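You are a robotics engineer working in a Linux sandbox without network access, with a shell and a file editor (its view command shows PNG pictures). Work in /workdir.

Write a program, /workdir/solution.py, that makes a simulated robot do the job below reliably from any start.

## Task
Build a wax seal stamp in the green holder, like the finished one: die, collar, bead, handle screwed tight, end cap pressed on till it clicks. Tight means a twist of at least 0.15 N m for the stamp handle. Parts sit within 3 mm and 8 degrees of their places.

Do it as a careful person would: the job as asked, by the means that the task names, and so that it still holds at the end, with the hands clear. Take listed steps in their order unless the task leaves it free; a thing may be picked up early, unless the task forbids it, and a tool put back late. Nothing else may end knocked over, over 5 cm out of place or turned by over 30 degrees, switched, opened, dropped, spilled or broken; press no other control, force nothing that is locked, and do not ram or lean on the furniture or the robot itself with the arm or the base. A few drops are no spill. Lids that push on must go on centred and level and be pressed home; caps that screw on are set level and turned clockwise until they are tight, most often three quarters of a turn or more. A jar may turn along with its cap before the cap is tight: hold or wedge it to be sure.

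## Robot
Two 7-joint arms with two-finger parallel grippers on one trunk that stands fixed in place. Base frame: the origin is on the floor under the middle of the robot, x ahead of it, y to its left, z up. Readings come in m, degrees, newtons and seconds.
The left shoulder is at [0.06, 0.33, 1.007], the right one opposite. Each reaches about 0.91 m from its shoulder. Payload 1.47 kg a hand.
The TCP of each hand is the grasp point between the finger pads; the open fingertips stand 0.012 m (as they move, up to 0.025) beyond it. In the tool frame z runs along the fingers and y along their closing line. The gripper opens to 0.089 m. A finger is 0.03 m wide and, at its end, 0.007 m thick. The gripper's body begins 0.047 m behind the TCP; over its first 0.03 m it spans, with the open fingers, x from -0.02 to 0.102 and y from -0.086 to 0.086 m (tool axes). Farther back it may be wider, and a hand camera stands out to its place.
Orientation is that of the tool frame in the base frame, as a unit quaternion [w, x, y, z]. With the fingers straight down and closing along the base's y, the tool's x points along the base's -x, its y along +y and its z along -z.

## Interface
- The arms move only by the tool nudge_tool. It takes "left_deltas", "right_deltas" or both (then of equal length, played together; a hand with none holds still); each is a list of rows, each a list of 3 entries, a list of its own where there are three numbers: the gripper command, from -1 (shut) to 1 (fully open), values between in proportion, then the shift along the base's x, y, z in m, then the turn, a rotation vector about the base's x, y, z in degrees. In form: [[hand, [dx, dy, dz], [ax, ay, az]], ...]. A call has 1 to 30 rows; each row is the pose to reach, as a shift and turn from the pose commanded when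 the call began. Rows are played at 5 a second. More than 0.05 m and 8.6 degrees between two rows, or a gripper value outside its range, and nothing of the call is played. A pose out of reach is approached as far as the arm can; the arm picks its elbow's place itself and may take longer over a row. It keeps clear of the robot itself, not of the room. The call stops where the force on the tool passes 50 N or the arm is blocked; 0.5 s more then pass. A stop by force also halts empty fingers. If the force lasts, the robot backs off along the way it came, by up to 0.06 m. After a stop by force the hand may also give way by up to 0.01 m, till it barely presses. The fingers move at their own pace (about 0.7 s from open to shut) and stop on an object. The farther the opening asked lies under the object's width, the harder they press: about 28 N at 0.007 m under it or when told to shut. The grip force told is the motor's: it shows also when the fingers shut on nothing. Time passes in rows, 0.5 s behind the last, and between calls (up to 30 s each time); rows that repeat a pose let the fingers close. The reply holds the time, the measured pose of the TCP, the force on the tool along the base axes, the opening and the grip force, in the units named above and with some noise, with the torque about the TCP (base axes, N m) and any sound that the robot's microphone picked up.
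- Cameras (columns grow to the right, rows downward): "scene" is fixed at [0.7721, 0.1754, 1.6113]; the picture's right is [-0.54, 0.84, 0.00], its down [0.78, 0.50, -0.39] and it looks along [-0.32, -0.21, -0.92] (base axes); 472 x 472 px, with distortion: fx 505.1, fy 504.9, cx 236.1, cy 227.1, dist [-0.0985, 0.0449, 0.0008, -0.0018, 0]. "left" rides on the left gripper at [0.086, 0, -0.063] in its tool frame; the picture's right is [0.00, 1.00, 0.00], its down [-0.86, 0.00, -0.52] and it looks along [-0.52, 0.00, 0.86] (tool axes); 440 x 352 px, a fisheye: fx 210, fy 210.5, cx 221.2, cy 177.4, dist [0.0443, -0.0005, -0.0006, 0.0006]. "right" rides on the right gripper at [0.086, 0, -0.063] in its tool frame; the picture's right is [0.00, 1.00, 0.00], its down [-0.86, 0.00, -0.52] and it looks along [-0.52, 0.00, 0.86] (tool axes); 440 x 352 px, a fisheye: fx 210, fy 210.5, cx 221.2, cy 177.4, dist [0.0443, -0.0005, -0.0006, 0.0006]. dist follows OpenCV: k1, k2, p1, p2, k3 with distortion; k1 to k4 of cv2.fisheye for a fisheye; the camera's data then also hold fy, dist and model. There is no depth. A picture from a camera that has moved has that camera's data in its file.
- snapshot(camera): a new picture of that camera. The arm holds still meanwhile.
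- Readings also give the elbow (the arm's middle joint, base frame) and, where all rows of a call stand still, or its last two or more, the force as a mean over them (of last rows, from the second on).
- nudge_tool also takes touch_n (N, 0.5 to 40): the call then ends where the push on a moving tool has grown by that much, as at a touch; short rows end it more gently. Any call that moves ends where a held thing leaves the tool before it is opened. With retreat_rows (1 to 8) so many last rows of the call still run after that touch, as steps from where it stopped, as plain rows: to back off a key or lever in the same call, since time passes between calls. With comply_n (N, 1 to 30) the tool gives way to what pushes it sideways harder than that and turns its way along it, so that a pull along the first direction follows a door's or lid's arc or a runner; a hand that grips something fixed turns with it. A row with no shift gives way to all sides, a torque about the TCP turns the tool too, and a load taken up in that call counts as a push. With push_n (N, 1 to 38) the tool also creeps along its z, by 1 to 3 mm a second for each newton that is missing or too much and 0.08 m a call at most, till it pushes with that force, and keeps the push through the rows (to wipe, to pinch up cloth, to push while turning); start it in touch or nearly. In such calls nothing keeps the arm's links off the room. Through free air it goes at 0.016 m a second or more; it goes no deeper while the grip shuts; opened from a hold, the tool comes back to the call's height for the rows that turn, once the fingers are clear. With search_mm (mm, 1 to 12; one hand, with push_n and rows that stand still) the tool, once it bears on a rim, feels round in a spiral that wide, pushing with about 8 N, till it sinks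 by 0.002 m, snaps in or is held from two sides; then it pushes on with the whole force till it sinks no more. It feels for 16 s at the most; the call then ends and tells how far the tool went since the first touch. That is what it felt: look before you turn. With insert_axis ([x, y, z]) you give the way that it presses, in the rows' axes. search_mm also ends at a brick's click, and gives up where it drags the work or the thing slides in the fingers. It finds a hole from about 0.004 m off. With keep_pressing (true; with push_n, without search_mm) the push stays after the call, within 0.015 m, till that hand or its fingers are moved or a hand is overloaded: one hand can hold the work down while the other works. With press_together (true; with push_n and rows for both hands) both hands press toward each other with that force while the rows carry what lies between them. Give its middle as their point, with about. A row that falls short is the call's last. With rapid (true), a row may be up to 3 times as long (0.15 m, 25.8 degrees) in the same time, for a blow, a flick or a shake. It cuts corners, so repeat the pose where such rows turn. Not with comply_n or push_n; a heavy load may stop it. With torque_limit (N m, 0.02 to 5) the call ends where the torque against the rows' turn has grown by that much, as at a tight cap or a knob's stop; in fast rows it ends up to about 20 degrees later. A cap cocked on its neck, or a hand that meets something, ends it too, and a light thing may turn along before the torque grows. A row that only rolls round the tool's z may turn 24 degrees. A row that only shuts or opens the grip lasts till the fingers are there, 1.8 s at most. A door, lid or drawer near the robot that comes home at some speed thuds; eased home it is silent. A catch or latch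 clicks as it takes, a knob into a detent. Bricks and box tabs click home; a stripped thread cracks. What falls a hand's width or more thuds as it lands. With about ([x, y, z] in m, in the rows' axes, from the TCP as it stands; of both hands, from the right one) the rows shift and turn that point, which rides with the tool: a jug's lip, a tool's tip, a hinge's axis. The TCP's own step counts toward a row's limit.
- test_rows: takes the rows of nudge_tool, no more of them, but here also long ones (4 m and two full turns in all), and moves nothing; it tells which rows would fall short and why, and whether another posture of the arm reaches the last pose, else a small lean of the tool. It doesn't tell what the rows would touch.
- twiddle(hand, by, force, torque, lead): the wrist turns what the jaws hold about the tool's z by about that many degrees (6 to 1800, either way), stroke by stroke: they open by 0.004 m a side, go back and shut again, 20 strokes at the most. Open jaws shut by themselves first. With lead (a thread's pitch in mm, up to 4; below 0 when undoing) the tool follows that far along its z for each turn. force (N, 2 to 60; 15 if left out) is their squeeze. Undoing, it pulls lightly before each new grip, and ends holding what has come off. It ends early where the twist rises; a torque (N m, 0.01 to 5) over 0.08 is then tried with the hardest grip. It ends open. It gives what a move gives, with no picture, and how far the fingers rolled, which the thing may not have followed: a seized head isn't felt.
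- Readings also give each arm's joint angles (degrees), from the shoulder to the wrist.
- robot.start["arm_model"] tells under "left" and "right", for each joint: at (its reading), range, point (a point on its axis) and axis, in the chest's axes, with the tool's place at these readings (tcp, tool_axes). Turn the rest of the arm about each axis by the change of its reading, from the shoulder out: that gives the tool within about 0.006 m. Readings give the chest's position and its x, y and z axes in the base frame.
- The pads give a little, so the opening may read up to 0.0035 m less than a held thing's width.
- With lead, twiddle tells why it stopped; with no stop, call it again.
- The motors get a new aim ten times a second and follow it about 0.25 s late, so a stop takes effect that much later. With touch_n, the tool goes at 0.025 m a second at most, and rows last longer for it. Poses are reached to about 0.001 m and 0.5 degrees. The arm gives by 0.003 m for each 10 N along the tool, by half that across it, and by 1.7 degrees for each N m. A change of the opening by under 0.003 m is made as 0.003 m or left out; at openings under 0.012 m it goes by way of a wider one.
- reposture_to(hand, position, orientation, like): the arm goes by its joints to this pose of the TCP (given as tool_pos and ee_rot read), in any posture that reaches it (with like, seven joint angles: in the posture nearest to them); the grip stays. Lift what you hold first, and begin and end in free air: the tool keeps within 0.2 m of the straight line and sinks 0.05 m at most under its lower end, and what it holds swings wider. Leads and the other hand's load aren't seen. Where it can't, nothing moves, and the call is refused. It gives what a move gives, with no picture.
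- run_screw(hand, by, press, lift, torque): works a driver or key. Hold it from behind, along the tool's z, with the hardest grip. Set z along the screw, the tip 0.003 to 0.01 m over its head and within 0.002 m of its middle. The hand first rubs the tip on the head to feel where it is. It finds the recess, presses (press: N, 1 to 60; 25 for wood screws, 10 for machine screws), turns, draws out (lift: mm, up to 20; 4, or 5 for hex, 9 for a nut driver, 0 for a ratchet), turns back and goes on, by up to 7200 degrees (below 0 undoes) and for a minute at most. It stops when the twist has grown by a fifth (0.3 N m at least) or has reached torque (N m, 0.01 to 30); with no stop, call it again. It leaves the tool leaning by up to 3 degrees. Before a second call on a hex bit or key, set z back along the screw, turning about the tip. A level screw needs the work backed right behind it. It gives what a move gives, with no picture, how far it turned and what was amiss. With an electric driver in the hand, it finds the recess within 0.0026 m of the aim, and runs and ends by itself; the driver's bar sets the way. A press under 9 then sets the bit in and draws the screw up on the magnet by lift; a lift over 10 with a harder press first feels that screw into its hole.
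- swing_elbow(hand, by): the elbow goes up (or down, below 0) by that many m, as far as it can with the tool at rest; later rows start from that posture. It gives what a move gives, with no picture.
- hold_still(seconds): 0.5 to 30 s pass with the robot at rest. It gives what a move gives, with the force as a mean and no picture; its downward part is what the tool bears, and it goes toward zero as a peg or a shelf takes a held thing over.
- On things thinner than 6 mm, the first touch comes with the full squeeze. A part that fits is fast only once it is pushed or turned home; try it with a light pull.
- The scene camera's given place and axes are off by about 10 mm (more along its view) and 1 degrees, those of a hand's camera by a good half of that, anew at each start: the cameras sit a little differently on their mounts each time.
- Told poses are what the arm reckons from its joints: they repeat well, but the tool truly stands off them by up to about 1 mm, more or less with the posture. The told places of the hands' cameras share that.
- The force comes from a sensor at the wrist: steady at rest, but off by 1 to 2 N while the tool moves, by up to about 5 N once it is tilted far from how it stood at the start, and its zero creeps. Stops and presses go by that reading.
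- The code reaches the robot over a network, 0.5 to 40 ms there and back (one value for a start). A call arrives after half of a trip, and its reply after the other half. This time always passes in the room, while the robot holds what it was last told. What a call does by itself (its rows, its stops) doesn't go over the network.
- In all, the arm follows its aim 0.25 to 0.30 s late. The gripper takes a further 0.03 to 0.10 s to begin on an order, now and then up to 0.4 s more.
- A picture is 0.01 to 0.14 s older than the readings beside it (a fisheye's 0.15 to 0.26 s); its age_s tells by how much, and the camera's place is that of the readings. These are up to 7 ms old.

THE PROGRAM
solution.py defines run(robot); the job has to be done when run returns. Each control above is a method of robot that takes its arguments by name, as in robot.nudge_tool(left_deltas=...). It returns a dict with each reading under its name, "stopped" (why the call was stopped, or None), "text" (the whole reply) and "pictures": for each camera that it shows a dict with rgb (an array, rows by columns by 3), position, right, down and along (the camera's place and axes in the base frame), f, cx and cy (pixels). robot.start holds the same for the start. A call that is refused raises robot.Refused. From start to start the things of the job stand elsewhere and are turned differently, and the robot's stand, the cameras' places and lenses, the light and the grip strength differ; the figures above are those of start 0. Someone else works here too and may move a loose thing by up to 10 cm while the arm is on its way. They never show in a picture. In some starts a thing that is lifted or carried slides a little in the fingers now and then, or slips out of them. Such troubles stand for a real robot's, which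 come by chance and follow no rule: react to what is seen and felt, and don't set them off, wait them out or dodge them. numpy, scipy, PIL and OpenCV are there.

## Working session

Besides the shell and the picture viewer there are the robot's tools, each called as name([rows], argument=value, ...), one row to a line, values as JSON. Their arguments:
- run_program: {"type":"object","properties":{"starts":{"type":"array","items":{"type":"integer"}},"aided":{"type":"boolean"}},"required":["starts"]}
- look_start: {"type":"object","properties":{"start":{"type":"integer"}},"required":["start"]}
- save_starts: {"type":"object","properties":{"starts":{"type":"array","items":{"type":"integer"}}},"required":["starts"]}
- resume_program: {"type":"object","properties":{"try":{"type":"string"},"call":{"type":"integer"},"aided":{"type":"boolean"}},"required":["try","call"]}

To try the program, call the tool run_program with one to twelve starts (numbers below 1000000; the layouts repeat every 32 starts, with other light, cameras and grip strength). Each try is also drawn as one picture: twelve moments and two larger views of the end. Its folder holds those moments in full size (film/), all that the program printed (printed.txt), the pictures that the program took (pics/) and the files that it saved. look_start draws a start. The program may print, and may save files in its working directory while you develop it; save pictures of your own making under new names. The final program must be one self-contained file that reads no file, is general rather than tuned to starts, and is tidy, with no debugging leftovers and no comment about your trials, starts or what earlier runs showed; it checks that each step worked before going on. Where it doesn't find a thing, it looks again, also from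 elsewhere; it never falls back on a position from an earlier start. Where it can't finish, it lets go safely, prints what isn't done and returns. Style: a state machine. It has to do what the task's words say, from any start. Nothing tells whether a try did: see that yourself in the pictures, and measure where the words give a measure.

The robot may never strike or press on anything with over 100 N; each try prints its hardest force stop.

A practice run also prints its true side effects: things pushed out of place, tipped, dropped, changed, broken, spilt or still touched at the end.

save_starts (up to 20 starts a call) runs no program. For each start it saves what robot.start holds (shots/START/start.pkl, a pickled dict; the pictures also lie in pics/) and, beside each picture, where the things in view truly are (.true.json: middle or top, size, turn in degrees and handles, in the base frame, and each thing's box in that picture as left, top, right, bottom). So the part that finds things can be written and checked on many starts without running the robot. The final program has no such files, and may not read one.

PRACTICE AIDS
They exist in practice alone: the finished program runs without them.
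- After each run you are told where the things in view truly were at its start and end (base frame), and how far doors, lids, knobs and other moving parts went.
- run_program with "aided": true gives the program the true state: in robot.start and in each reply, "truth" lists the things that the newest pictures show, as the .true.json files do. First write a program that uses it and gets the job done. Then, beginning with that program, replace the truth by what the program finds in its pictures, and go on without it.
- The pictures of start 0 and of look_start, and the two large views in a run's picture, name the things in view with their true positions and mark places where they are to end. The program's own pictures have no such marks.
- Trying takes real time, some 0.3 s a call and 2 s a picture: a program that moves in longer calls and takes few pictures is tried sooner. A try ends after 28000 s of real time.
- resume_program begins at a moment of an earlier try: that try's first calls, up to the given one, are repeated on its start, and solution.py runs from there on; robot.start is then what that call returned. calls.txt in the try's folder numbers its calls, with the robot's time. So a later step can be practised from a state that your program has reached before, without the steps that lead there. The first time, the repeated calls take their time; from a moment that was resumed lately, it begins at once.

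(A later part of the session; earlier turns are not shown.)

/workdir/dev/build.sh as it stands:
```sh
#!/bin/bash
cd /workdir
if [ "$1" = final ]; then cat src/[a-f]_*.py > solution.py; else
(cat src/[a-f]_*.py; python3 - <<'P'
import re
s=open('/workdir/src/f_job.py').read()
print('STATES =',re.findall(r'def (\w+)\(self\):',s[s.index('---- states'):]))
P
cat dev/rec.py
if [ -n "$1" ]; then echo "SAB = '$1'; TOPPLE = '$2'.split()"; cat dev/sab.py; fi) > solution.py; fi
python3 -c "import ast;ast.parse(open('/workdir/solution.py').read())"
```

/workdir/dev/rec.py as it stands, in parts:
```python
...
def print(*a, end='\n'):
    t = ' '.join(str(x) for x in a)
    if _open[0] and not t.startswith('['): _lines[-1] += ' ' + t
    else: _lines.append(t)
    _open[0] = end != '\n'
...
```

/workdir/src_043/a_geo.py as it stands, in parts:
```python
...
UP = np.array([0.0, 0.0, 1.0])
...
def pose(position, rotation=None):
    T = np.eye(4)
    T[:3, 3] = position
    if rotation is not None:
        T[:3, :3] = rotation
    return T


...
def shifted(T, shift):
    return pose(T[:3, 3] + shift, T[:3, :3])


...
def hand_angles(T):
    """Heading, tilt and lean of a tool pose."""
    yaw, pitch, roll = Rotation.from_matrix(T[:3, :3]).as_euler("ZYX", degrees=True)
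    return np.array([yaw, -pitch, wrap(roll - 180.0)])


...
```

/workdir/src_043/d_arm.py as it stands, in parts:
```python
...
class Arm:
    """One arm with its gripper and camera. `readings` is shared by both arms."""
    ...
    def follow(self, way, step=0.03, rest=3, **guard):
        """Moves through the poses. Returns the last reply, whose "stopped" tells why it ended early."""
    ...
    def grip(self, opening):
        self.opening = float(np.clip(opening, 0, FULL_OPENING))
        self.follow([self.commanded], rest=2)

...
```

View /workdir/runs/045_start243/film.png

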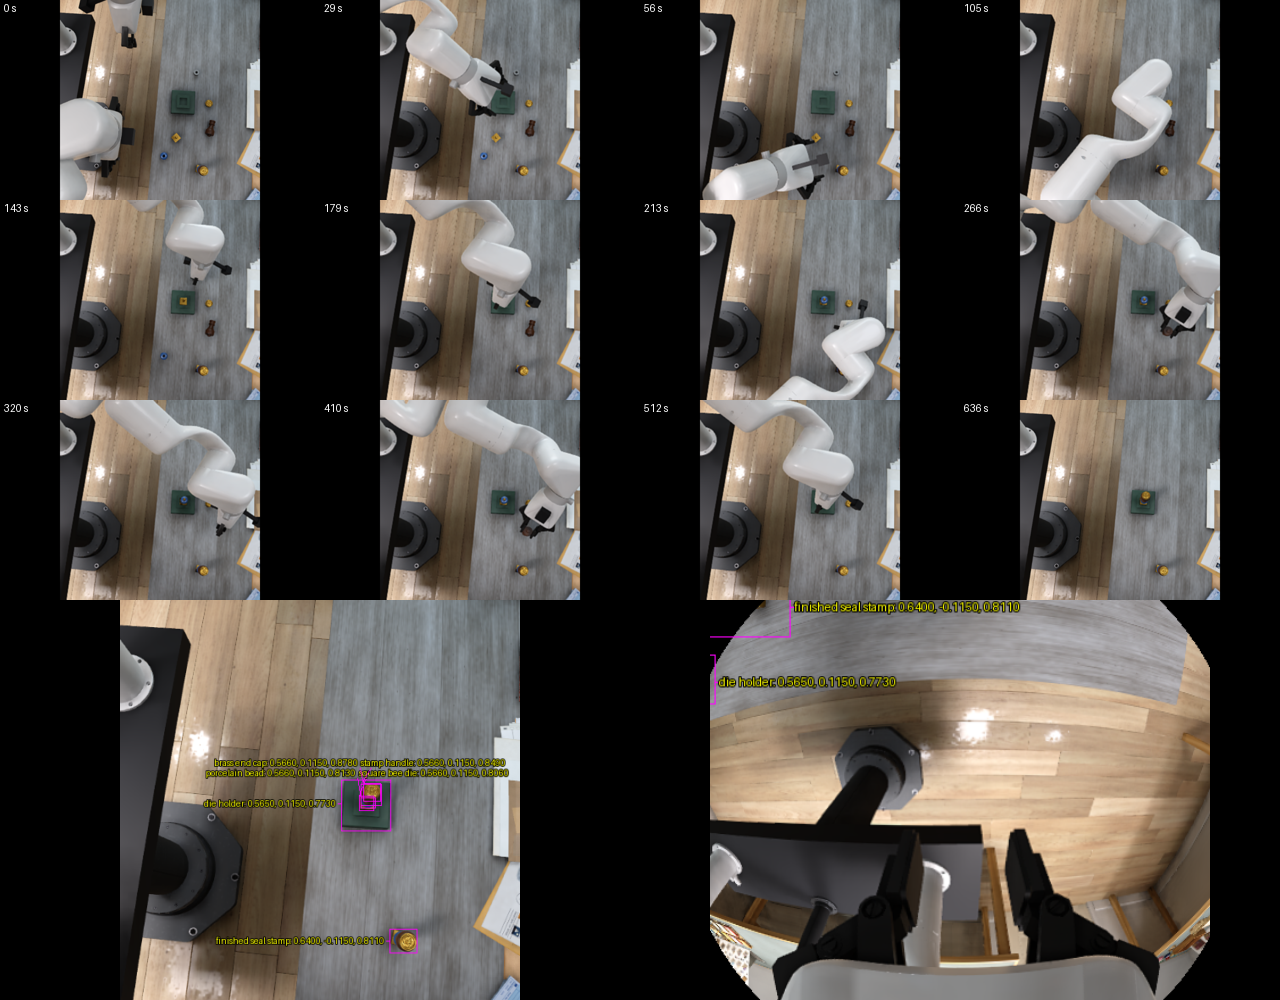

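```bash
cd /workdir; for s in 045_start243 045_start244 045_start249 045_start251 045_start247 044_start233 044_start240 044_start234 044_start231; do echo $s $(awk '{c=substr($4,1,2); m["nu"]=".";m["sn"]="S";m["te"]="t";m["tw"]="W";m["re"]="R"; printf "%s", m[c]}' runs/$s/calls.txt); done; ls runs/045_start243/pics | grep png | tr '\n' ' '
```

```text
045_start243 RR.S.S.S.S.St..S.S.S.S.St.S....S.....St.t.S....S.....St.S....S.....St.t.S.......t..S.S.St.S.........S.S.S.S.S.S.S.S.St.t.S.......t.R.S.S.St..S..........S.S.St.S....S..WWWW..St..S....S......S..t.
045_start244 RR.S.S.S.S.St..S.S.S.S.St.t.S....S....St.S....S.....St.t.S.S.S.S.S.S.St.t.S....S.....St.S........S.S.St.S....S......S.S.St.S....S..WWWW..St.S......t..S.S.S.S.S.St..S....S.......S..t.
045_start249 RR.S.S.S.S.St..S.S.S.S.St.t.S....S....St.S....S.....St.t.S....S.....St.t.S........S.S.St.t..S.........S.S.St.S....S...WWWW..St.t.S....S......S..t.
045_start251 RR.S.S.S.S.St..S.S.S.S.St.S....S.....St.S....S.....St.S....S.....St.t.S........S.S.St.t.S........t..S.S.St.S....S..WWWW..St.t.S....S.......S..t.
045_start247 RR.S.S.S.S.St..S.S.S.S.St.t.S....S....St.S....S.....St.S....S.....St.t.S........S.S.St.t.S.......t.R.S.S.St.Rt.S....S..WWWW..St.S....S......S..t.
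044_start233 RR.S.S.S.S.St..S.S.S.S.St.S.S.S.S.S.S.St.S....S.....St.S....S.....St.S....S.....St.t.S..........S.S.St.t.S....S..WWWW..St.S....S......S..t.
044_start240 RR.S.S.S.S.St..S.S.S.S.St.t.S....S....St.S....S.....St.S....S.....St.t.S.........S.S.St.S.......t..S.S.St.S....S..WWWW..St.S....S......S..t.
044_start234 RR.S.S.S.S.St..S.S.S.S.St.S....S....St.S....S.....St.S....S.....St.S........S.S.St.S..........S.S.St.S....S..WWWW..St.S....S.......S..t.
044_start231 RR.S.S.S.S.St..S.S.S.S.St.t.S....S.....St.S....S.....St.S....S.....St.S........S.S.St..S........S.S.St.S....S..WWWW..St.S....S.......S..t.
000_left.png 000_right.png 000_scene.png 005_left.png 008_left.png 011_left.png 013_left.png 016_left.png 021_right.png 023_right.png 026_right.png 028_right.png 031_right.png 035_right.png 042_right.png 050_right.png 056_left.png 062_left.png 070_left.png 074_left.png 080_left.png 087_left.png 093_right.png 107_left.png 109_left.png 111_left.png 115_left.png 127_left.png 129_left.png 131_left.png 134_left.png 136_left.png 138_left.png 140_left.png 143_left.png 145_left.png 151_right.png 164_left.png 166_left.png 169_left.png 173_left.png 185_left.png 188_left.png 190_left.png 194_left.png 199_left.png 211_left.png 215_left.png 221_left.png 228_left.png 
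```

```bash
cd /workdir; python3 - <<'E'
from PIL import Image, ImageDraw
n=['107_left','111_left','115_left','127_left','129_left','131_left','134_left','140_left','145_left']
S=Image.new('RGB',(440*3,352*3))
for k,a in enumerate(n):
    im=Image.open(f'runs/045_start243/pics/{a}.png').convert('RGB'); ImageDraw.Draw(im).text((5,5),a,fill='yellow'); S.paste(im,(440*(k%3),352*(k//3)))
S.save('dev/v.png')
E
sed -n 93,125p runs/045_start243/calls.txt | tr '\n' ';'
```

```text
93 259.1 s nudge_tool;94 261.0 s nudge_tool;95 266.2 s nudge_tool;96 270.2 s nudge_tool;97 271.9 s nudge_tool;98 274.4 s nudge_tool;99 281.1 s nudge_tool;100 283.5 s nudge_tool;101 283.5 s snapshot;102 288.4 s nudge_tool;103 288.4 s snapshot;104 293.4 s nudge_tool;105 293.4 s snapshot;106 300.0 s nudge_tool;107 300.0 s snapshot;108 303.5 s nudge_tool;109 303.5 s snapshot;110 307.1 s nudge_tool;111 307.1 s snapshot;112 314.8 s nudge_tool;113 314.8 s snapshot;114 319.7 s nudge_tool;115 319.7 s snapshot;116 324.9 s nudge_tool;117 324.9 s snapshot;118 329.7 s test_rows;119 335.8 s nudge_tool;120 336.0 s test_rows;121 342.5 s nudge_tool;122 342.6 s snapshot;123 343.9 s nudge_tool;124 346.3 s nudge_tool;125 347.6 s nudge_tool;
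```

View /workdir/dev/v.png

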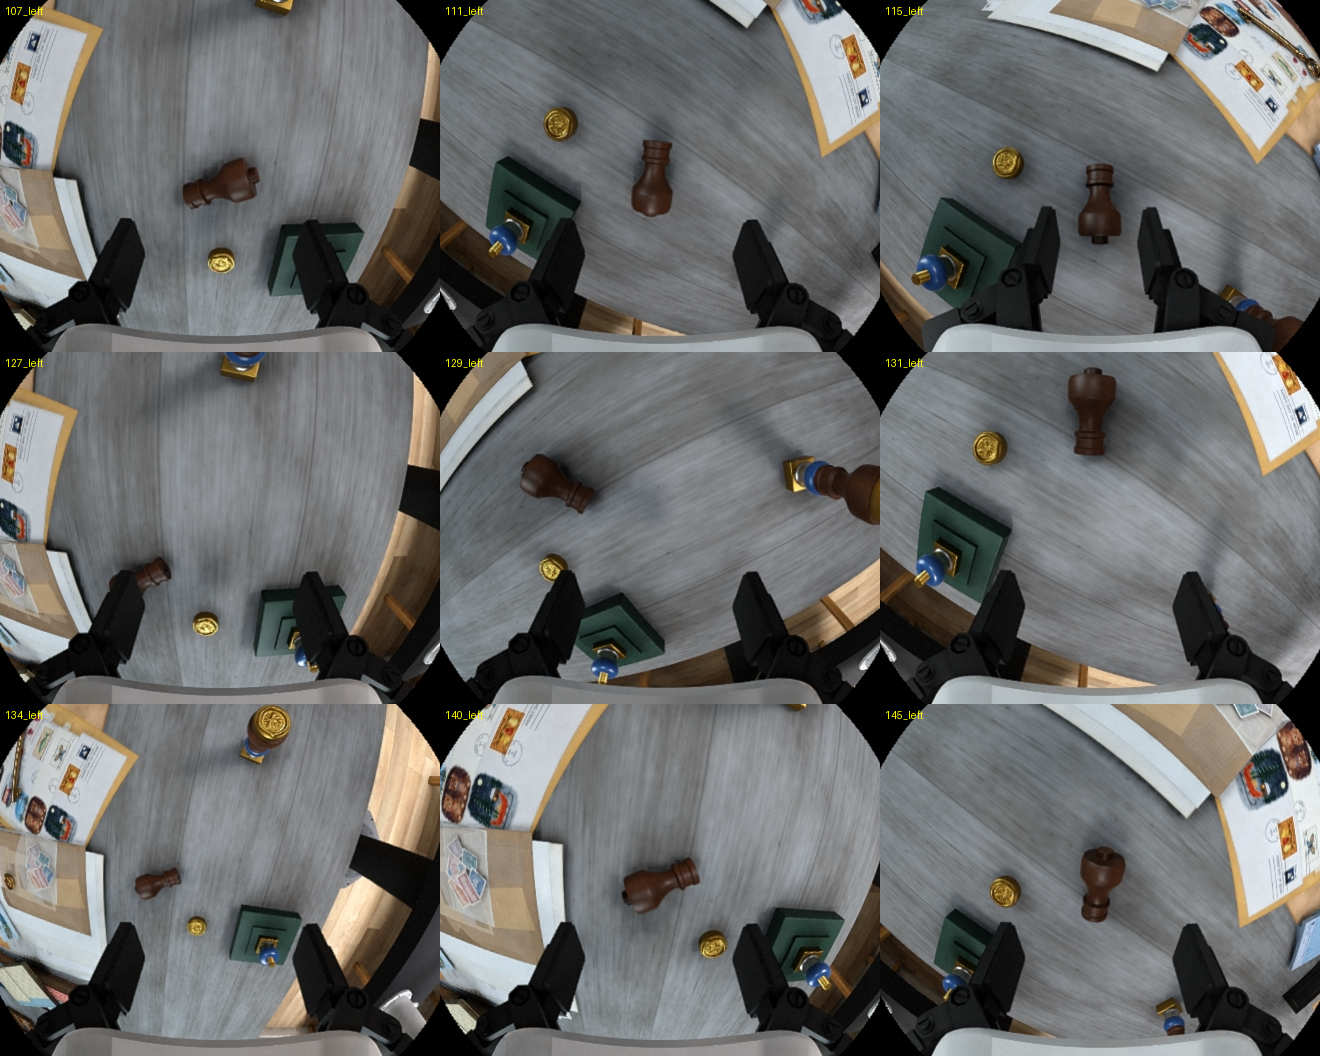

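```bash
cd /workdir; cp solution.py dev/final_044.py; cat > solution.py <<'E'
def run(robot):
    s = robot.start
    print({k: s[k] for k in ("left_tool_pos", "left_ee_rot", "left_force", "left_grip_width", "left_wrist_torque", "stopped")})
    for cam in ("left", "scene"):
        r = robot.snapshot(camera=cam)
        print([t for t in r["truth"] if "handle" in str(t.get("name"))] if isinstance(r["truth"], list) else r["truth"])
E
sed -n 1,45p dev/rec.py | cut -c1-200
```

```text
import pickle, traceback, builtins
NAMES={'die holder':'holder','square bee die':'die','stamp collar':'collar','porcelain bead':'bead','stamp handle':'handle','brass end cap':'cap','finished seal stamp':'sample'}
_lines = []
_open = [False]
def print(*a, end='\n'):
    t = ' '.join(str(x) for x in a)
    if _open[0] and not t.startswith('['): _lines[-1] += ' ' + t
    else: _lines.append(t)
    _open[0] = end != '\n'
class Recorder:
    def __init__(s, robot):
        s._r = robot; s.start = robot.start; s.Refused = robot.Refused
        s.log = [('start', {}, robot.start)]; s.truth = {}; s.clock = 0; s.job = None
        s.note(robot.start)
    def note(s, r):
        s.clock = r.get('clock', s.clock)
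        for t in r.get('truth', []) or []:
            if t['name'] in NAMES: s.truth[NAMES[t['name']]] = t
    def __getattr__(s, name):
        f = getattr(s._r, name)
        def call(**kw):
            r = f(**kw); j = s.job
            r2 = dict(r)
            if name != 'snapshot': r2.pop('pictures', None)
            else: r2['job'] = dict(things={n: t.pose.copy() for n, t in j.things.items()}, hold=None if j.hold is None else j.hold.copy(), built=list(j.built), mounts={a.name: a.mount.copy() for a in 
            s.log.append((name, kw, r2)); s.note(r)
            if name == 'test_rows' and 'short' in r['text']: print('   test:', r['text'][:170])
            if name == 'twiddle': print('   twiddle', kw['by'], kw['torque'], r['fingers rolled'], bool(r['stopped']), round(r[j.arm.name + '_tool_pos'][2], 4))
            if j.state_name in ('insert', 'press') and j.hold is not None and ('search_mm' in kw or 'touch_n' in kw):
                n = j.handled; print('   search' if 'search_mm' in kw else '   feel', 'rest', round((r[j.arm.name + '_tool_pos'][2] - j.arm.pose[2, 3] + j.arm.offset[2] + j.foot - REST[n]) / MM, 1), r
            if r.get('heard'): print('   heard', r['heard'])
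            if r.get('stopped') and 'as much as was asked' not in r['stopped'] and 'torque asked' not in r['stopped'] and 'it sank' not in r['stopped']: print('   stopped:', r['stopped'][:150])
            if name == 'snapshot' and j.state_name not in ('survey', 'search') and len(j.built) < 5:
                n = j.handled
                for t in r.get('truth', []) or []:
                    if NAMES.get(t['name']) == n and n in j.things and j.state_name != 'release':
                        T = j.arm.pose @ j.hold if j.hold is not None else j.things[n].pose
                        c = apply(T, UP * {'die': .0245, 'collar': .006, 'bead': .0065, 'handle': .029, 'cap': .006}[n])
                        print('   pic', len(s.log) - 1, 'true-believed', np.round((np.array(t['centre']) - c) * 1e3, 1), 'tilt', t['tilt'], 'yaw', t['yaw'])
            return r
        return call
def _traced(name, f):
    def state(self):
        self.state_name = name
```

resume_program(try="045_start243", call=96, aided=true)

```text
start 243: the program ran to its end; ended at 270 s after 2 calls; force stops 0; side effects: ss handle is still touched; picture: runs/046_start243/film.png
truly, at the start (base frame, m): die holder middle [0.565, 0.115, 0.773], turned -88.0 degrees; square bee die middle [0.55, -0.014, 0.784], turned -136.0 degrees; stamp collar middle [0.609, 0.235, 0.766], turned 44.0 degrees; porcelain bead middle [0.513, -0.081, 0.766], turned 150.0 degrees; stamp handle middle [0.671, 0.028, 0.775], turned 77.0 degrees; brass end cap middle [0.662, 0.121, 0.766], turned 119.0 degrees; finished seal stamp middle [0.64, -0.115, 0.811], turned -100.0 degrees
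truly, at the end (base frame, m): die holder middle [0.565, 0.115, 0.773], turned -88.0 degrees; square bee die middle [0.565, 0.115, 0.806], turned -88.0 degrees; stamp collar middle [0.566, 0.115, 0.801], turned 31.0 degrees; porcelain bead middle [0.566, 0.115, 0.813], turned 169.0 degrees; stamp handle middle [0.652, 0.013, 0.789], turned 87.0 degrees; brass end cap middle [0.662, 0.121, 0.766], turned 119.0 degrees; finished seal stamp middle [0.64, -0.115, 0.811], turned -100.0 degrees; sleigh envelope middle [0.854, -0.024, 0.766], turned -113.0 degrees; grey receipt card middle [0.874, 0.063, 0.769], turned -92.0 degrees; manila tag card middle [0.874, 0.116, 0.768], turned -80.0 degrees; teddy bear envelope middle [0.893, -0.032, 0.766], turned -113.0 degrees; kraft paper bag middle [0.942, 0.111, 0.769], turned -90.0 degrees; manila divider middle [0.944, -0.053, 0.764], turned -117.0 degrees; coffee dyed paper middle [0.94, -0.097, 0.763], turned -90.0 degrees; letter paper middle [0.946, 0.135, 0.766], turned -91.0 degrees; drawing paper middle [0.946, 0.156, 0.765], turned -91.0 degrees
truly, parts that move: top check of the blue pad turns from 0 (shut) to 170 (open) degrees: -0 at the start, -0 to -0 on the way, -0 at the end; black album cover turns from 0 (shut) to 178 (open) degrees: -0 at the start, -0 to -0 on the way, -0 at the end; top check of the purple pad turns from 0 (shut) to 170 (open) degrees: -0 at the start, -0 to -0 on the way, -0 at the end
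{'left_tool_pos': [0.6573, 0.0231, 0.8188], 'left_ee_rot': [0.183, 0.803, 0.478, -0.305], 'left_force': [0.7, 1.7, 0.9], 'left_grip_width': 0.0319, 'left_wrist_torque': [-0.12, 0.03, 0.03], 'stopped': "stopped in row 17 (left hand): the force on the tool changed by as much as was asked; the commanded pose now lies on the row's line, as far along as the tool got"}
[{'name': 'stamp handle', 'centre': [0.652, 0.013, 0.789], 'size': [0.032, 0.032, 0.058], 'yaw': 87.0, 'tilt': 1, 'foot_top_z': [0.76, 0.819]}]
[{'name': 'stamp handle', 'centre': [0.652, 0.013, 0.789], 'size': [0.032, 0.032, 0.058], 'yaw': 87.0, 'tilt': 1, 'foot_top_z': [0.76, 0.819]}]
```

```bash
cd /workdir; (cat src/[a-d]_*.py; cat <<'E'
def run(robot):
    arm = Arm(robot, dict(robot.start, arm_model={'left': {'point': [[0.06, 0.33, 0]]}}, pictures={'left': robot.snapshot(camera='left')['pictures']['left']}), 'left', 1)
    def tell(tag):
        r = robot.snapshot(camera='left')
        t = [t for t in r["truth"] if "handle" in t["name"]]
        print(tag, np.round(arm.pose[:3, 3], 4), arm.force, arm.width, [(x['centre'], x['tilt']) for x in t])
    print(hand_angles(arm.pose)); tell('held')
    arm.grip(0.0476); tell('open')
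    T = arm.commanded
    for d in (0.008, 0.016, 0.024, 0.035):
        arm.follow([shifted(T, -T[:3, 2] * d)], step=0.01); tell('back %g' % d)
    arm.follow([shifted(arm.commanded, UP * 0.025)], step=0.01); tell('up')
E
) > solution.py
```

```text
(no output)
```

resume_program(try="045_start243", call=96, aided=true)

```text
start 243: the program ran to its end; ended at 279 s after 14 calls; force stops 0; side effects: none; picture: runs/047_start243/film.png
truly, at the start (base frame, m): die holder middle [0.565, 0.115, 0.773], turned -88.0 degrees; square bee die middle [0.55, -0.014, 0.784], turned -136.0 degrees; stamp collar middle [0.609, 0.235, 0.766], turned 44.0 degrees; porcelain bead middle [0.513, -0.081, 0.766], turned 150.0 degrees; stamp handle middle [0.671, 0.028, 0.775], turned 77.0 degrees; brass end cap middle [0.662, 0.121, 0.766], turned 119.0 degrees; finished seal stamp middle [0.64, -0.115, 0.811], turned -100.0 degrees
truly, at the end (base frame, m): die holder middle [0.565, 0.115, 0.773], turned -88.0 degrees; square bee die middle [0.565, 0.115, 0.806], turned -88.0 degrees; stamp collar middle [0.566, 0.115, 0.801], turned 31.0 degrees; porcelain bead middle [0.566, 0.115, 0.813], turned 169.0 degrees; stamp handle middle [0.651, 0.013, 0.789], turned 87.0 degrees; brass end cap middle [0.662, 0.121, 0.766], turned 119.0 degrees; finished seal stamp middle [0.64, -0.115, 0.811], turned -100.0 degrees; sleigh envelope middle [0.854, -0.024, 0.766], turned -113.0 degrees; grey receipt card middle [0.874, 0.063, 0.769], turned -92.0 degrees; manila tag card middle [0.874, 0.116, 0.768], turned -80.0 degrees; teddy bear envelope middle [0.893, -0.032, 0.766], turned -113.0 degrees; cactus envelope middle [0.928, -0.045, 0.766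], turned -114.0 degrees; kraft paper bag middle [0.942, 0.111, 0.769], turned -90.0 degrees; letter paper middle [0.946, 0.135, 0.766], turned -91.0 degrees; manila divider middle [0.944, -0.053, 0.764], turned -117.0 degrees; drawing paper middle [0.946, 0.156, 0.765], turned -91.0 degrees
[ 61.46025722 -41.67513945  -0.17784537]
held [0.6573 0.0231 0.8188] [0.7 1.7 0.9] 0.0319 [([0.652, 0.013, 0.789], 1)]
open [0.6573 0.0231 0.8188] [0.8 1.9 0.7] 0.0475 [([0.651, 0.013, 0.789], 0)]
back 0.008 [0.6594 0.028  0.8248] [0.6 1.7 0.6] 0.0475 [([0.651, 0.013, 0.789], 0)]
back 0.016 [0.6621 0.0325 0.8306] [0.4 1.5 0.5] 0.0475 [([0.651, 0.013, 0.789], 0)]
back 0.024 [0.6644 0.0372 0.8366] [1.  1.8 0.6] 0.0475 [([0.651, 0.013, 0.789], 0)]
back 0.035 [0.6684 0.0438 0.8449] [0.8 2.1 0.6] 0.0475 [([0.651, 0.013, 0.789], 0)]
up [0.6679 0.044  0.8693] [0.6 1.9 0.6] 0.0475 [([0.651, 0.013, 0.789], 0)]
```

```bash
cd /workdir; cat > solution.py <<'E'
def run(robot):
    s = robot.start
    print({k: s[k] for k in ("left_tool_pos", "left_ee_rot", "left_force", "left_grip_width", "stopped")}, s.get("heard"))
    r = robot.snapshot(camera="scene")
    print([t for t in r["truth"] if "handle" in t["name"]])
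E
ls runs/045_start243/film
```

```text
00_0s.png
01_29s.png
02_56s.png
03_105s.png
04_143s.png
05_179s.png
06_213s.png
07_266s.png
08_320s.png
09_410s.png
10_512s.png
11_636s.png
```

resume_program(try="045_start243", call=98, aided=true)

```text
start 243: the program ran to its end; ended at 274 s after 1 calls; force stops 0; side effects: none; picture: runs/048_start243/film.png
truly, at the start (base frame, m): die holder middle [0.565, 0.115, 0.773], turned -88.0 degrees; square bee die middle [0.55, -0.014, 0.784], turned -136.0 degrees; stamp collar middle [0.609, 0.235, 0.766], turned 44.0 degrees; porcelain bead middle [0.513, -0.081, 0.766], turned 150.0 degrees; stamp handle middle [0.671, 0.028, 0.775], turned 77.0 degrees; brass end cap middle [0.662, 0.121, 0.766], turned 119.0 degrees; finished seal stamp middle [0.64, -0.115, 0.811], turned -100.0 degrees
truly, at the end (base frame, m): die holder middle [0.565, 0.115, 0.773], turned -88.0 degrees; square bee die middle [0.565, 0.115, 0.806], turned -88.0 degrees; stamp collar middle [0.566, 0.115, 0.801], turned 31.0 degrees; porcelain bead middle [0.566, 0.115, 0.813], turned 169.0 degrees; stamp handle middle [0.651, 0.013, 0.789], turned 87.0 degrees; brass end cap middle [0.662, 0.121, 0.766], turned 119.0 degrees; finished seal stamp middle [0.64, -0.115, 0.811], turned -100.0 degrees; sleigh envelope middle [0.854, -0.024, 0.766], turned -113.0 degrees; grey receipt card middle [0.874, 0.063, 0.769], turned -92.0 degrees; manila tag card middle [0.874, 0.116, 0.768], turned -80.0 degrees; teddy bear envelope middle [0.893, -0.032, 0.766], turned -113.0 degrees; kraft paper bag middle [0.942, 0.111, 0.769], turned -90.0 degrees; letter paper middle [0.946, 0.135, 0.766], turned -91.0 degrees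; manila divider middle [0.944, -0.053, 0.764], turned -117.0 degrees; drawing paper middle [0.946, 0.156, 0.765], turned -91.0 degrees; coffee dyed paper middle [0.94, -0.097, 0.763], turned -90.0 degrees
{'left_tool_pos': [0.6681, 0.0439, 0.8696], 'left_ee_rot': [0.183, 0.803, 0.478, -0.305], 'left_force': [0.8, 1.6, 0.5], 'left_grip_width': 0.0456, 'stopped': None} None
[{'name': 'stamp handle', 'centre': [0.651, 0.013, 0.789], 'size': [0.032, 0.032, 0.058], 'yaw': 87.0, 'tilt': 0, 'foot_top_z': [0.76, 0.818]}]
```

resume_program(try="045_start243", call=99, aided=true)

```text
start 243: the program ran to its end; ended at 281 s after 1 calls; force stops 0; side effects: none; picture: runs/049_start243/film.png
truly, at the start (base frame, m): die holder middle [0.565, 0.115, 0.773], turned -88.0 degrees; square bee die middle [0.55, -0.014, 0.784], turned -136.0 degrees; stamp collar middle [0.609, 0.235, 0.766], turned 44.0 degrees; porcelain bead middle [0.513, -0.081, 0.766], turned 150.0 degrees; stamp handle middle [0.671, 0.028, 0.775], turned 77.0 degrees; brass end cap middle [0.662, 0.121, 0.766], turned 119.0 degrees; finished seal stamp middle [0.64, -0.115, 0.811], turned -100.0 degrees
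truly, at the end (base frame, m): die holder middle [0.565, 0.115, 0.773], turned -88.0 degrees; square bee die middle [0.565, 0.115, 0.806], turned -88.0 degrees; stamp collar middle [0.566, 0.115, 0.801], turned 31.0 degrees; porcelain bead middle [0.566, 0.115, 0.813], turned 169.0 degrees; stamp handle middle [0.651, 0.013, 0.789], turned 87.0 degrees; brass end cap middle [0.662, 0.121, 0.766], turned 119.0 degrees; finished seal stamp middle [0.64, -0.115, 0.811], turned -100.0 degrees; sleigh envelope middle [0.854, -0.024, 0.766], turned -113.0 degrees; grey receipt card middle [0.874, 0.063, 0.769], turned -92.0 degrees; manila tag card middle [0.874, 0.116, 0.768], turned -80.0 degrees; teddy bear envelope middle [0.893, -0.032, 0.766], turned -113.0 degrees; kraft paper bag middle [0.942, 0.111, 0.769], turned -90.0 degrees; manila divider middle [0.944, -0.053, 0.764], turned -117.0 degrees; letter paper middle [0.946, 0.135, 0.766], turned -91.0 degrees; coffee dyed paper middle [0.94, -0.097, 0.763], turned -90.0 degrees; drawing paper middle [0.946, 0.156, 0.765], turned -91.0 degrees
{'left_tool_pos': [0.6515, 0.0262, 0.9354], 'left_ee_rot': [0.047, 0.75, -0.658, 0.054], 'left_force': [0.3, 0.5, 0.3], 'left_grip_width': 0.0889, 'stopped': None} None
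[{'name': 'stamp handle', 'centre': [0.651, 0.013, 0.789], 'size': [0.032, 0.032, 0.058], 'yaw': 87.0, 'tilt': 0, 'foot_top_z': [0.76, 0.818]}]
```

resume_program(try="045_start243", call=100, aided=true)

```text
start 243: the program ran to its end; ended at 283 s after 1 calls; force stops 0; side effects: none; picture: runs/050_start243/film.png
truly, at the start (base frame, m): die holder middle [0.565, 0.115, 0.773], turned -88.0 degrees; square bee die middle [0.55, -0.014, 0.784], turned -136.0 degrees; stamp collar middle [0.609, 0.235, 0.766], turned 44.0 degrees; porcelain bead middle [0.513, -0.081, 0.766], turned 150.0 degrees; stamp handle middle [0.671, 0.028, 0.775], turned 77.0 degrees; brass end cap middle [0.662, 0.121, 0.766], turned 119.0 degrees; finished seal stamp middle [0.64, -0.115, 0.811], turned -100.0 degrees
truly, at the end (base frame, m): die holder middle [0.565, 0.115, 0.773], turned -88.0 degrees; square bee die middle [0.565, 0.115, 0.806], turned -88.0 degrees; stamp collar middle [0.566, 0.115, 0.801], turned 31.0 degrees; porcelain bead middle [0.566, 0.115, 0.813], turned 169.0 degrees; stamp handle middle [0.722, 0.063, 0.775], turned 115.0 degrees; brass end cap middle [0.662, 0.121, 0.766], turned 119.0 degrees; finished seal stamp middle [0.64, -0.115, 0.811], turned -100.0 degrees; sleigh envelope middle [0.854, -0.024, 0.766], turned -113.0 degrees; grey receipt card middle [0.874, 0.063, 0.769], turned -92.0 degrees; manila tag card middle [0.874, 0.116, 0.768], turned -80.0 degrees; teddy bear envelope middle [0.893, -0.032, 0.766], turned -113.0 degrees; kraft paper bag middle [0.942, 0.111, 0.769], turned -90.0 degrees; manila divider middle [0.944, -0.053, 0.764], turned -117.0 degrees; letter paper middle [0.946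, 0.135, 0.766], turned -91.0 degrees; coffee dyed paper middle [0.94, -0.097, 0.763], turned -90.0 degrees; drawing paper middle [0.946, 0.156, 0.765], turned -91.0 degrees
{'left_tool_pos': [0.6506, 0.0262, 0.8424], 'left_ee_rot': [0.061, 0.714, -0.694, 0.063], 'left_force': [0.5, 0.5, 0.3], 'left_grip_width': 0.0889, 'stopped': None} None
[{'name': 'stamp handle', 'centre': [0.722, 0.063, 0.775], 'size': [0.032, 0.032, 0.058], 'yaw': 115.0, 'tilt': 81, 'foot_top_z': [0.749, 0.8]}]
```

```bash
cd /workdir; dev/build.sh final; cmp solution.py runs/045_start243/solution.py && echo same
```

```text
same
```

run_program(starts=[253,254,255,256,257,258,259,260,261,262])

```text
start 253: the program ran to its end; ended at 469 s after 140 calls; force stops 0; side effects: none; picture: runs/051_start253/film.png
truly, at the start (base frame, m): die holder middle [0.626, -0.04, 0.773], turned 28.0 degrees; square bee die middle [0.727, 0.004, 0.784], turned 69.0 degrees; stamp collar middle [0.67, 0.139, 0.766], turned 92.0 degrees; porcelain bead middle [0.554, -0.184, 0.766], turned -176.0 degrees; stamp handle middle [0.552, 0.133, 0.775], turned -154.0 degrees; brass end cap middle [0.761, -0.046, 0.766], turned -73.0 degrees; finished seal stamp middle [0.69, -0.215, 0.811], turned -100.0 degrees
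truly, at the end (base frame, m): die holder middle [0.626, -0.041, 0.773], turned 26.0 degrees; square bee die middle [0.626, -0.04, 0.806], turned 27.0 degrees; stamp collar middle [0.626, -0.04, 0.801], turned 79.0 degrees; porcelain bead middle [0.626, -0.04, 0.813], turned -167.0 degrees; stamp handle middle [0.626, -0.04, 0.849], turned 118.0 degrees; brass end cap middle [0.626, -0.04, 0.878], turned -69.0 degrees; finished seal stamp middle [0.69, -0.215, 0.811], turned -100.0 degrees
truly, parts that move: top check of the blue pad turns from 0 (shut) to 170 (open) degrees: -0 at the start, -0 to -0 on the way, -0 at the end; top check of the purple pad turns from 0 (shut) to 170 (open) degrees: -0 at the start, -0 to -0 on the way, -0 at the end
The stamp is built.

start 254: the program ran to its end; ended at 556 s after 162 calls; force stops 0; side effects: none; picture: runs/051_start254/film.png
truly, at the start (base frame, m): die holder middle [0.643, -0.051, 0.773], turned 12.0 degrees; square bee die middle [0.56, 0.035, 0.784], turned 155.0 degrees; stamp collar middle [0.63, 0.046, 0.766], turned 75.0 degrees; porcelain bead middle [0.684, 0.161, 0.766], turned 4.0 degrees; stamp handle middle [0.783, -0.061, 0.775], turned -174.0 degrees; brass end cap middle [0.6, -0.173, 0.766], turned 7.0 degrees; finished seal stamp middle [0.69, -0.265, 0.811], turned -100.0 degrees
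truly, at the end (base frame, m): die holder middle [0.643, -0.051, 0.773], turned 12.0 degrees; square bee die middle [0.643, -0.05, 0.806], turned 102.0 degrees; stamp collar middle [0.643, -0.05, 0.801], turned 82.0 degrees; porcelain bead middle [0.643, -0.05, 0.813], turned -15.0 degrees; stamp handle middle [0.643, -0.05, 0.849], turned 106.0 degrees; brass end cap middle [0.643, -0.05, 0.878], turned 15.0 degrees; finished seal stamp middle [0.69, -0.265, 0.811], turned -100.0 degrees
truly, parts that move: red diamond book cover turns from 0 (shut) to 178 (open) degrees: -0 at the start, -0 to -0 on the way, -0 at the end; top check of the blue pad turns from 0 (shut) to 170 (open) degrees: -0 at the start, -0 to -0 on the way, -0 at the end
The stamp is built.

start 255: the program ran to its end; ended at 587 s after 182 calls; force stops 0; side effects: none; picture: runs/051_start255/film.png
truly, at the start (base frame, m): die holder middle [0.665, -0.105, 0.773], turned 89.0 degrees; square bee die middle [0.673, 0.045, 0.784], turned -77.0 degrees; stamp collar middle [0.594, 0.044, 0.766], turned 67.0 degrees; porcelain bead middle [0.552, -0.147, 0.766], turned -141.0 degrees; stamp handle middle [0.519, 0.073, 0.775], turned -52.0 degrees; brass end cap middle [0.614, 0.141, 0.766], turned 37.0 degrees; finished seal stamp middle [0.64, -0.215, 0.811], turned -100.0 degrees
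truly, at the end (base frame, m): die holder middle [0.665, -0.105, 0.773], turned 87.0 degrees; square bee die middle [0.665, -0.105, 0.806], turned -92.0 degrees; stamp collar middle [0.666, -0.104, 0.801], turned 66.0 degrees; porcelain bead middle [0.665, -0.104, 0.813], turned -173.0 degrees; stamp handle middle [0.665, -0.105, 0.849], turned -54.0 degrees; brass end cap middle [0.665, -0.105, 0.878], turned 16.0 degrees; finished seal stamp middle [0.64, -0.215, 0.811], turned -100.0 degrees
truly, parts that move: red diamond book cover turns from 0 (shut) to 178 (open) degrees: -0 at the start, -0 to -0 on the way, -0 at the end; top check of the blue pad turns from 0 (shut) to 170 (open) degrees: -0 at the start, -0 to -0 on the way, -0 at the end; top check of the purple pad turns from 0 (shut) to 170 (open) degrees: -0 at the start, -0 to -0 on the way, -0 at the end
Trouble: the right arm fell short of its way
The stamp is built.

start 256: the program ran to its end; ended at 436 s after 129 calls; force stops 0; side effects: none; picture: runs/051_start256/film.png
truly, at the start (base frame, m): die holder middle [0.574, 0.085, 0.773], turned 12.0 degrees; square bee die middle [0.618, 0.201, 0.784], turned 67.0 degrees; stamp collar middle [0.669, 0.158, 0.766], turned 174.0 degrees; porcelain bead middle [0.755, -0.029, 0.766], turned 69.0 degrees; stamp handle middle [0.584, -0.114, 0.775], turned -77.0 degrees; brass end cap middle [0.74, 0.114, 0.766], turned -140.0 degrees; finished seal stamp middle [0.69, -0.165, 0.811], turned -100.0 degrees
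truly, at the end (base frame, m): die holder middle [0.574, 0.085, 0.773], turned 9.0 degrees; square bee die middle [0.574, 0.085, 0.806], turned 11.0 degrees; stamp collar middle [0.575, 0.085, 0.801], turned 164.0 degrees; porcelain bead middle [0.575, 0.085, 0.813], turned 83.0 degrees; stamp handle middle [0.574, 0.085, 0.849], turned 43.0 degrees; brass end cap middle [0.574, 0.085, 0.878], turned -148.0 degrees; finished seal stamp middle [0.69, -0.165, 0.811], turned -100.0 degrees
truly, parts that move: top check of the blue pad turns from 0 (shut) to 170 (open) degrees: -0 at the start, -0 to -0 on the way, -0 at the end; top check of the purple pad turns from 0 (shut) to 170 (open) degrees: -0 at the start, -0 to -0 on the way, -0 at the end; black album cover turns from 0 (shut) to 178 (open) degrees: -0 at the start, -0 to -0 on the way, -0 at the end
The stamp is built.

start 257: the program ran to its end; ended at 549 s after 165 calls; force stops 0; side effects: none; picture: runs/051_start257/film.png
truly, at the start (base frame, m): die holder middle [0.691, -0.096, 0.773], turned 67.0 degrees; square bee die middle [0.69, -0.186, 0.784], turned -4.0 degrees; stamp collar middle [0.735, 0.062, 0.766], turned 43.0 degrees; porcelain bead middle [0.61, 0.177, 0.766], turned 165.0 degrees; stamp handle middle [0.621, -0.249, 0.775], turned 140.0 degrees; brass end cap middle [0.678, 0.033, 0.766], turned -95.0 degrees; finished seal stamp middle [0.69, -0.265, 0.811], turned -100.0 degrees
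truly, at the end (base frame, m): die holder middle [0.691, -0.096, 0.773], turned 66.0 degrees; square bee die middle [0.691, -0.096, 0.806], turned -24.0 degrees; stamp collar middle [0.692, -0.096, 0.801], turned -29.0 degrees; porcelain bead middle [0.691, -0.096, 0.813], turned 143.0 degrees; stamp handle middle [0.691, -0.096, 0.849], turned -166.0 degrees; brass end cap middle [0.691, -0.096, 0.878], turned -101.0 degrees; finished seal stamp middle [0.69, -0.265, 0.811], turned -100.0 degrees
truly, parts that move: red diamond book cover turns from 0 (shut) to 178 (open) degrees: -0 at the start, -0 to -0 on the way, -0 at the end; top check of the blue pad turns from 0 (shut) to 170 (open) degrees: -0 at the start, -0 to -0 on the way, -0 at the end; top check of the purple pad turns from 0 (shut) to 170 (open) degrees: -0 at the start, -0 to -0 on the way, -0 at the end
The collar left the fingers.
The stamp is built.

start 258: the program ran to its end; ended at 463 s after 142 calls; force stops 0; side effects: none; picture: runs/051_start258/film.png
truly, at the start (base frame, m): die holder middle [0.64, 0.057, 0.773], turned 113.0 degrees; square bee die middle [0.631, 0.191, 0.784], turned 125.0 degrees; stamp collar middle [0.746, 0.203, 0.766], turned -93.0 degrees; porcelain bead middle [0.706, 0.254, 0.766], turned -84.0 degrees; stamp handle middle [0.639, -0.18, 0.775], turned 116.0 degrees; brass end cap middle [0.753, -0.008, 0.766], turned 20.0 degrees; finished seal stamp middle [0.69, -0.115, 0.811], turned -100.0 degrees
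truly, at the end (base frame, m): die holder middle [0.64, 0.057, 0.773], turned 112.0 degrees; square bee die middle [0.64, 0.058, 0.806], turned 113.0 degrees; stamp collar middle [0.64, 0.058, 0.801], turned -106.0 degrees; porcelain bead middle [0.64, 0.058, 0.813], turned -101.0 degrees; stamp handle middle [0.64, 0.058, 0.849], turned -153.0 degrees; brass end cap middle [0.64, 0.058, 0.878], turned 28.0 degrees
truly, parts that move: black album cover turns from 0 (shut) to 178 (open) degrees: -0 at the start, -0 to -0 on the way, -0 at the end; top check of the blue pad turns from 0 (shut) to 170 (open) degrees: -0 at the start, -0 to -0 on the way, -0 at the end; top check of the purple pad turns from 0 (shut) to 170 (open) degrees: -0 at the start, -0 to -0 on the way, -0 at the end
The stamp is built.

start 259: the program ran to its end; ended at 416 s after 122 calls; force stops 0; side effects: none; picture: runs/051_start259/film.png
truly, at the start (base frame, m): die holder middle [0.665, 0.036, 0.773], turned 173.0 degrees; square bee die middle [0.657, 0.26, 0.784], turned -177.0 degrees; stamp collar middle [0.712, 0.241, 0.766], turned -174.0 degrees; porcelain bead middle [0.78, 0.027, 0.766], turned 76.0 degrees; stamp handle middle [0.563, 0.186, 0.775], turned -140.0 degrees; brass end cap middle [0.635, 0.157, 0.766], turned 34.0 degrees; finished seal stamp middle [0.69, -0.115, 0.811], turned -100.0 degrees
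truly, at the end (base frame, m): die holder middle [0.665, 0.036, 0.773], turned 173.0 degrees; square bee die middle [0.665, 0.036, 0.806], turned 174.0 degrees; stamp collar middle [0.666, 0.036, 0.801], turned 175.0 degrees; porcelain bead middle [0.666, 0.036, 0.813], turned 74.0 degrees; stamp handle middle [0.665, 0.036, 0.849], turned 137.0 degrees; brass end cap middle [0.665, 0.036, 0.878], turned 26.0 degrees
truly, parts that move: black album cover turns from 0 (shut) to 178 (open) degrees: -0 at the start, -0 to -0 on the way, -0 at the end; top check of the blue pad turns from 0 (shut) to 170 (open) degrees: -0 at the start, -0 to -0 on the way, -0 at the end; top check of the purple pad turns from 0 (shut) to 170 (open) degrees: -0 at the start, -0 to -0 on the way, -0 at the end
The stamp is built.

start 260: the program ran to its end; ended at 723 s after 219 calls; force stops 0; side effects: none; picture: runs/051_start260/film.png
truly, at the start (base frame, m): die holder middle [0.66, 0.046, 0.773], turned -136.0 degrees; square bee die middle [0.715, -0.108, 0.784], turned -168.0 degrees; stamp collar middle [0.575, -0.287, 0.766], turned -165.0 degrees; porcelain bead middle [0.641, -0.087, 0.766], turned -102.0 degrees; stamp handle middle [0.545, -0.067, 0.775], turned 136.0 degrees; brass end cap middle [0.634, -0.159, 0.766], turned 105.0 degrees; finished seal stamp middle [0.64, -0.315, 0.811], turned -100.0 degrees
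truly, at the end (base frame, m): die holder middle [0.66, 0.046, 0.773], turned -137.0 degrees; square bee die middle [0.66, 0.045, 0.806], turned -137.0 degrees; porcelain bead middle [0.661, 0.046, 0.813], turned -119.0 degrees; stamp handle middle [0.66, 0.045, 0.849], turned -167.0 degrees; brass end cap middle [0.66, 0.045, 0.878], turned 128.0 degrees; finished seal stamp middle [0.64, -0.315, 0.811], turned -100.0 degrees
truly, parts that move: red diamond book cover turns from 0 (shut) to 178 (open) degrees: -0 at the start, -0 to -0 on the way, -0 at the end; top check of the blue pad turns from 0 (shut) to 170 (open) degrees: -0 at the start, -0 to -0 on the way, -0 at the end; top check of the purple pad turns from 0 (shut) to 170 (open) degrees: -0 at the start, -0 to -0 on the way, -0 at the end
The collar left the fingers.
The cap left the fingers.
The stamp is built.

start 261: the program ran to its end; ended at 586 s after 178 calls; force stops 0; side effects: none; picture: runs/051_start261/film.png
truly, at the start (base frame, m): die holder middle [0.668, -0.024, 0.773], turned 69.0 degrees; square bee die middle [0.647, 0.084, 0.784], turned -77.0 degrees; stamp collar middle [0.611, -0.14, 0.766], turned 47.0 degrees; porcelain bead middle [0.616, 0.153, 0.766], turned -175.0 degrees; stamp handle middle [0.68, -0.13, 0.775], turned -54.0 degrees; brass end cap middle [0.686, 0.134, 0.766], turned -66.0 degrees; finished seal stamp middle [0.69, -0.215, 0.811], turned -100.0 degrees
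truly, at the end (base frame, m): die holder middle [0.668, -0.024, 0.773], turned 68.0 degrees; square bee die middle [0.668, -0.024, 0.806], turned -112.0 degrees; porcelain bead middle [0.669, -0.024, 0.813], turned 164.0 degrees; stamp handle middle [0.668, -0.024, 0.849], turned -137.0 degrees; brass end cap middle [0.668, -0.024, 0.878], turned -86.0 degrees; finished seal stamp middle [0.69, -0.215, 0.811], turned -100.0 degrees
truly, parts that move: top check of the blue pad turns from 0 (shut) to 170 (open) degrees: -0 at the start, -0 to -0 on the way, -0 at the end; top check of the purple pad turns from 0 (shut) to 170 (open) degrees: -0 at the start, -0 to -0 on the way, -0 at the end
The cap left the fingers.
The stamp is built.

start 262: the program ran to its end; ended at 669 s after 214 calls; force stops 0; side effects: none; picture: runs/051_start262/film.png
truly, at the start (base frame, m): die holder middle [0.626, 0.067, 0.773], turned -92.0 degrees; square bee die middle [0.645, -0.047, 0.784], turned 155.0 degrees; stamp collar middle [0.706, 0.121, 0.766], turned 93.0 degrees; porcelain bead middle [0.745, -0.223, 0.766], turned -170.0 degrees; stamp handle middle [0.611, -0.2, 0.775], turned 169.0 degrees; brass end cap middle [0.723, -0.082, 0.766], turned -34.0 degrees; finished seal stamp middle [0.69, -0.315, 0.811], turned -100.0 degrees
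truly, at the end (base frame, m): die holder middle [0.626, 0.067, 0.773], turned -92.0 degrees; square bee die middle [0.626, 0.067, 0.806], turned -91.0 degrees; stamp collar middle [0.626, 0.068, 0.801], turned 57.0 degrees; porcelain bead middle [0.626, 0.068, 0.813], turned -133.0 degrees; stamp handle middle [0.626, 0.067, 0.849], turned -163.0 degrees; brass end cap middle [0.626, 0.067, 0.878], turned -19.0 degrees; finished seal stamp middle [0.69, -0.315, 0.811], turned -100.0 degrees
truly, parts that move: red diamond book cover turns from 0 (shut) to 178 (open) degrees: -0 at the start, -0 to -0 on the way, -0 at the end
The die left the fingers.
The stamp is built.
```

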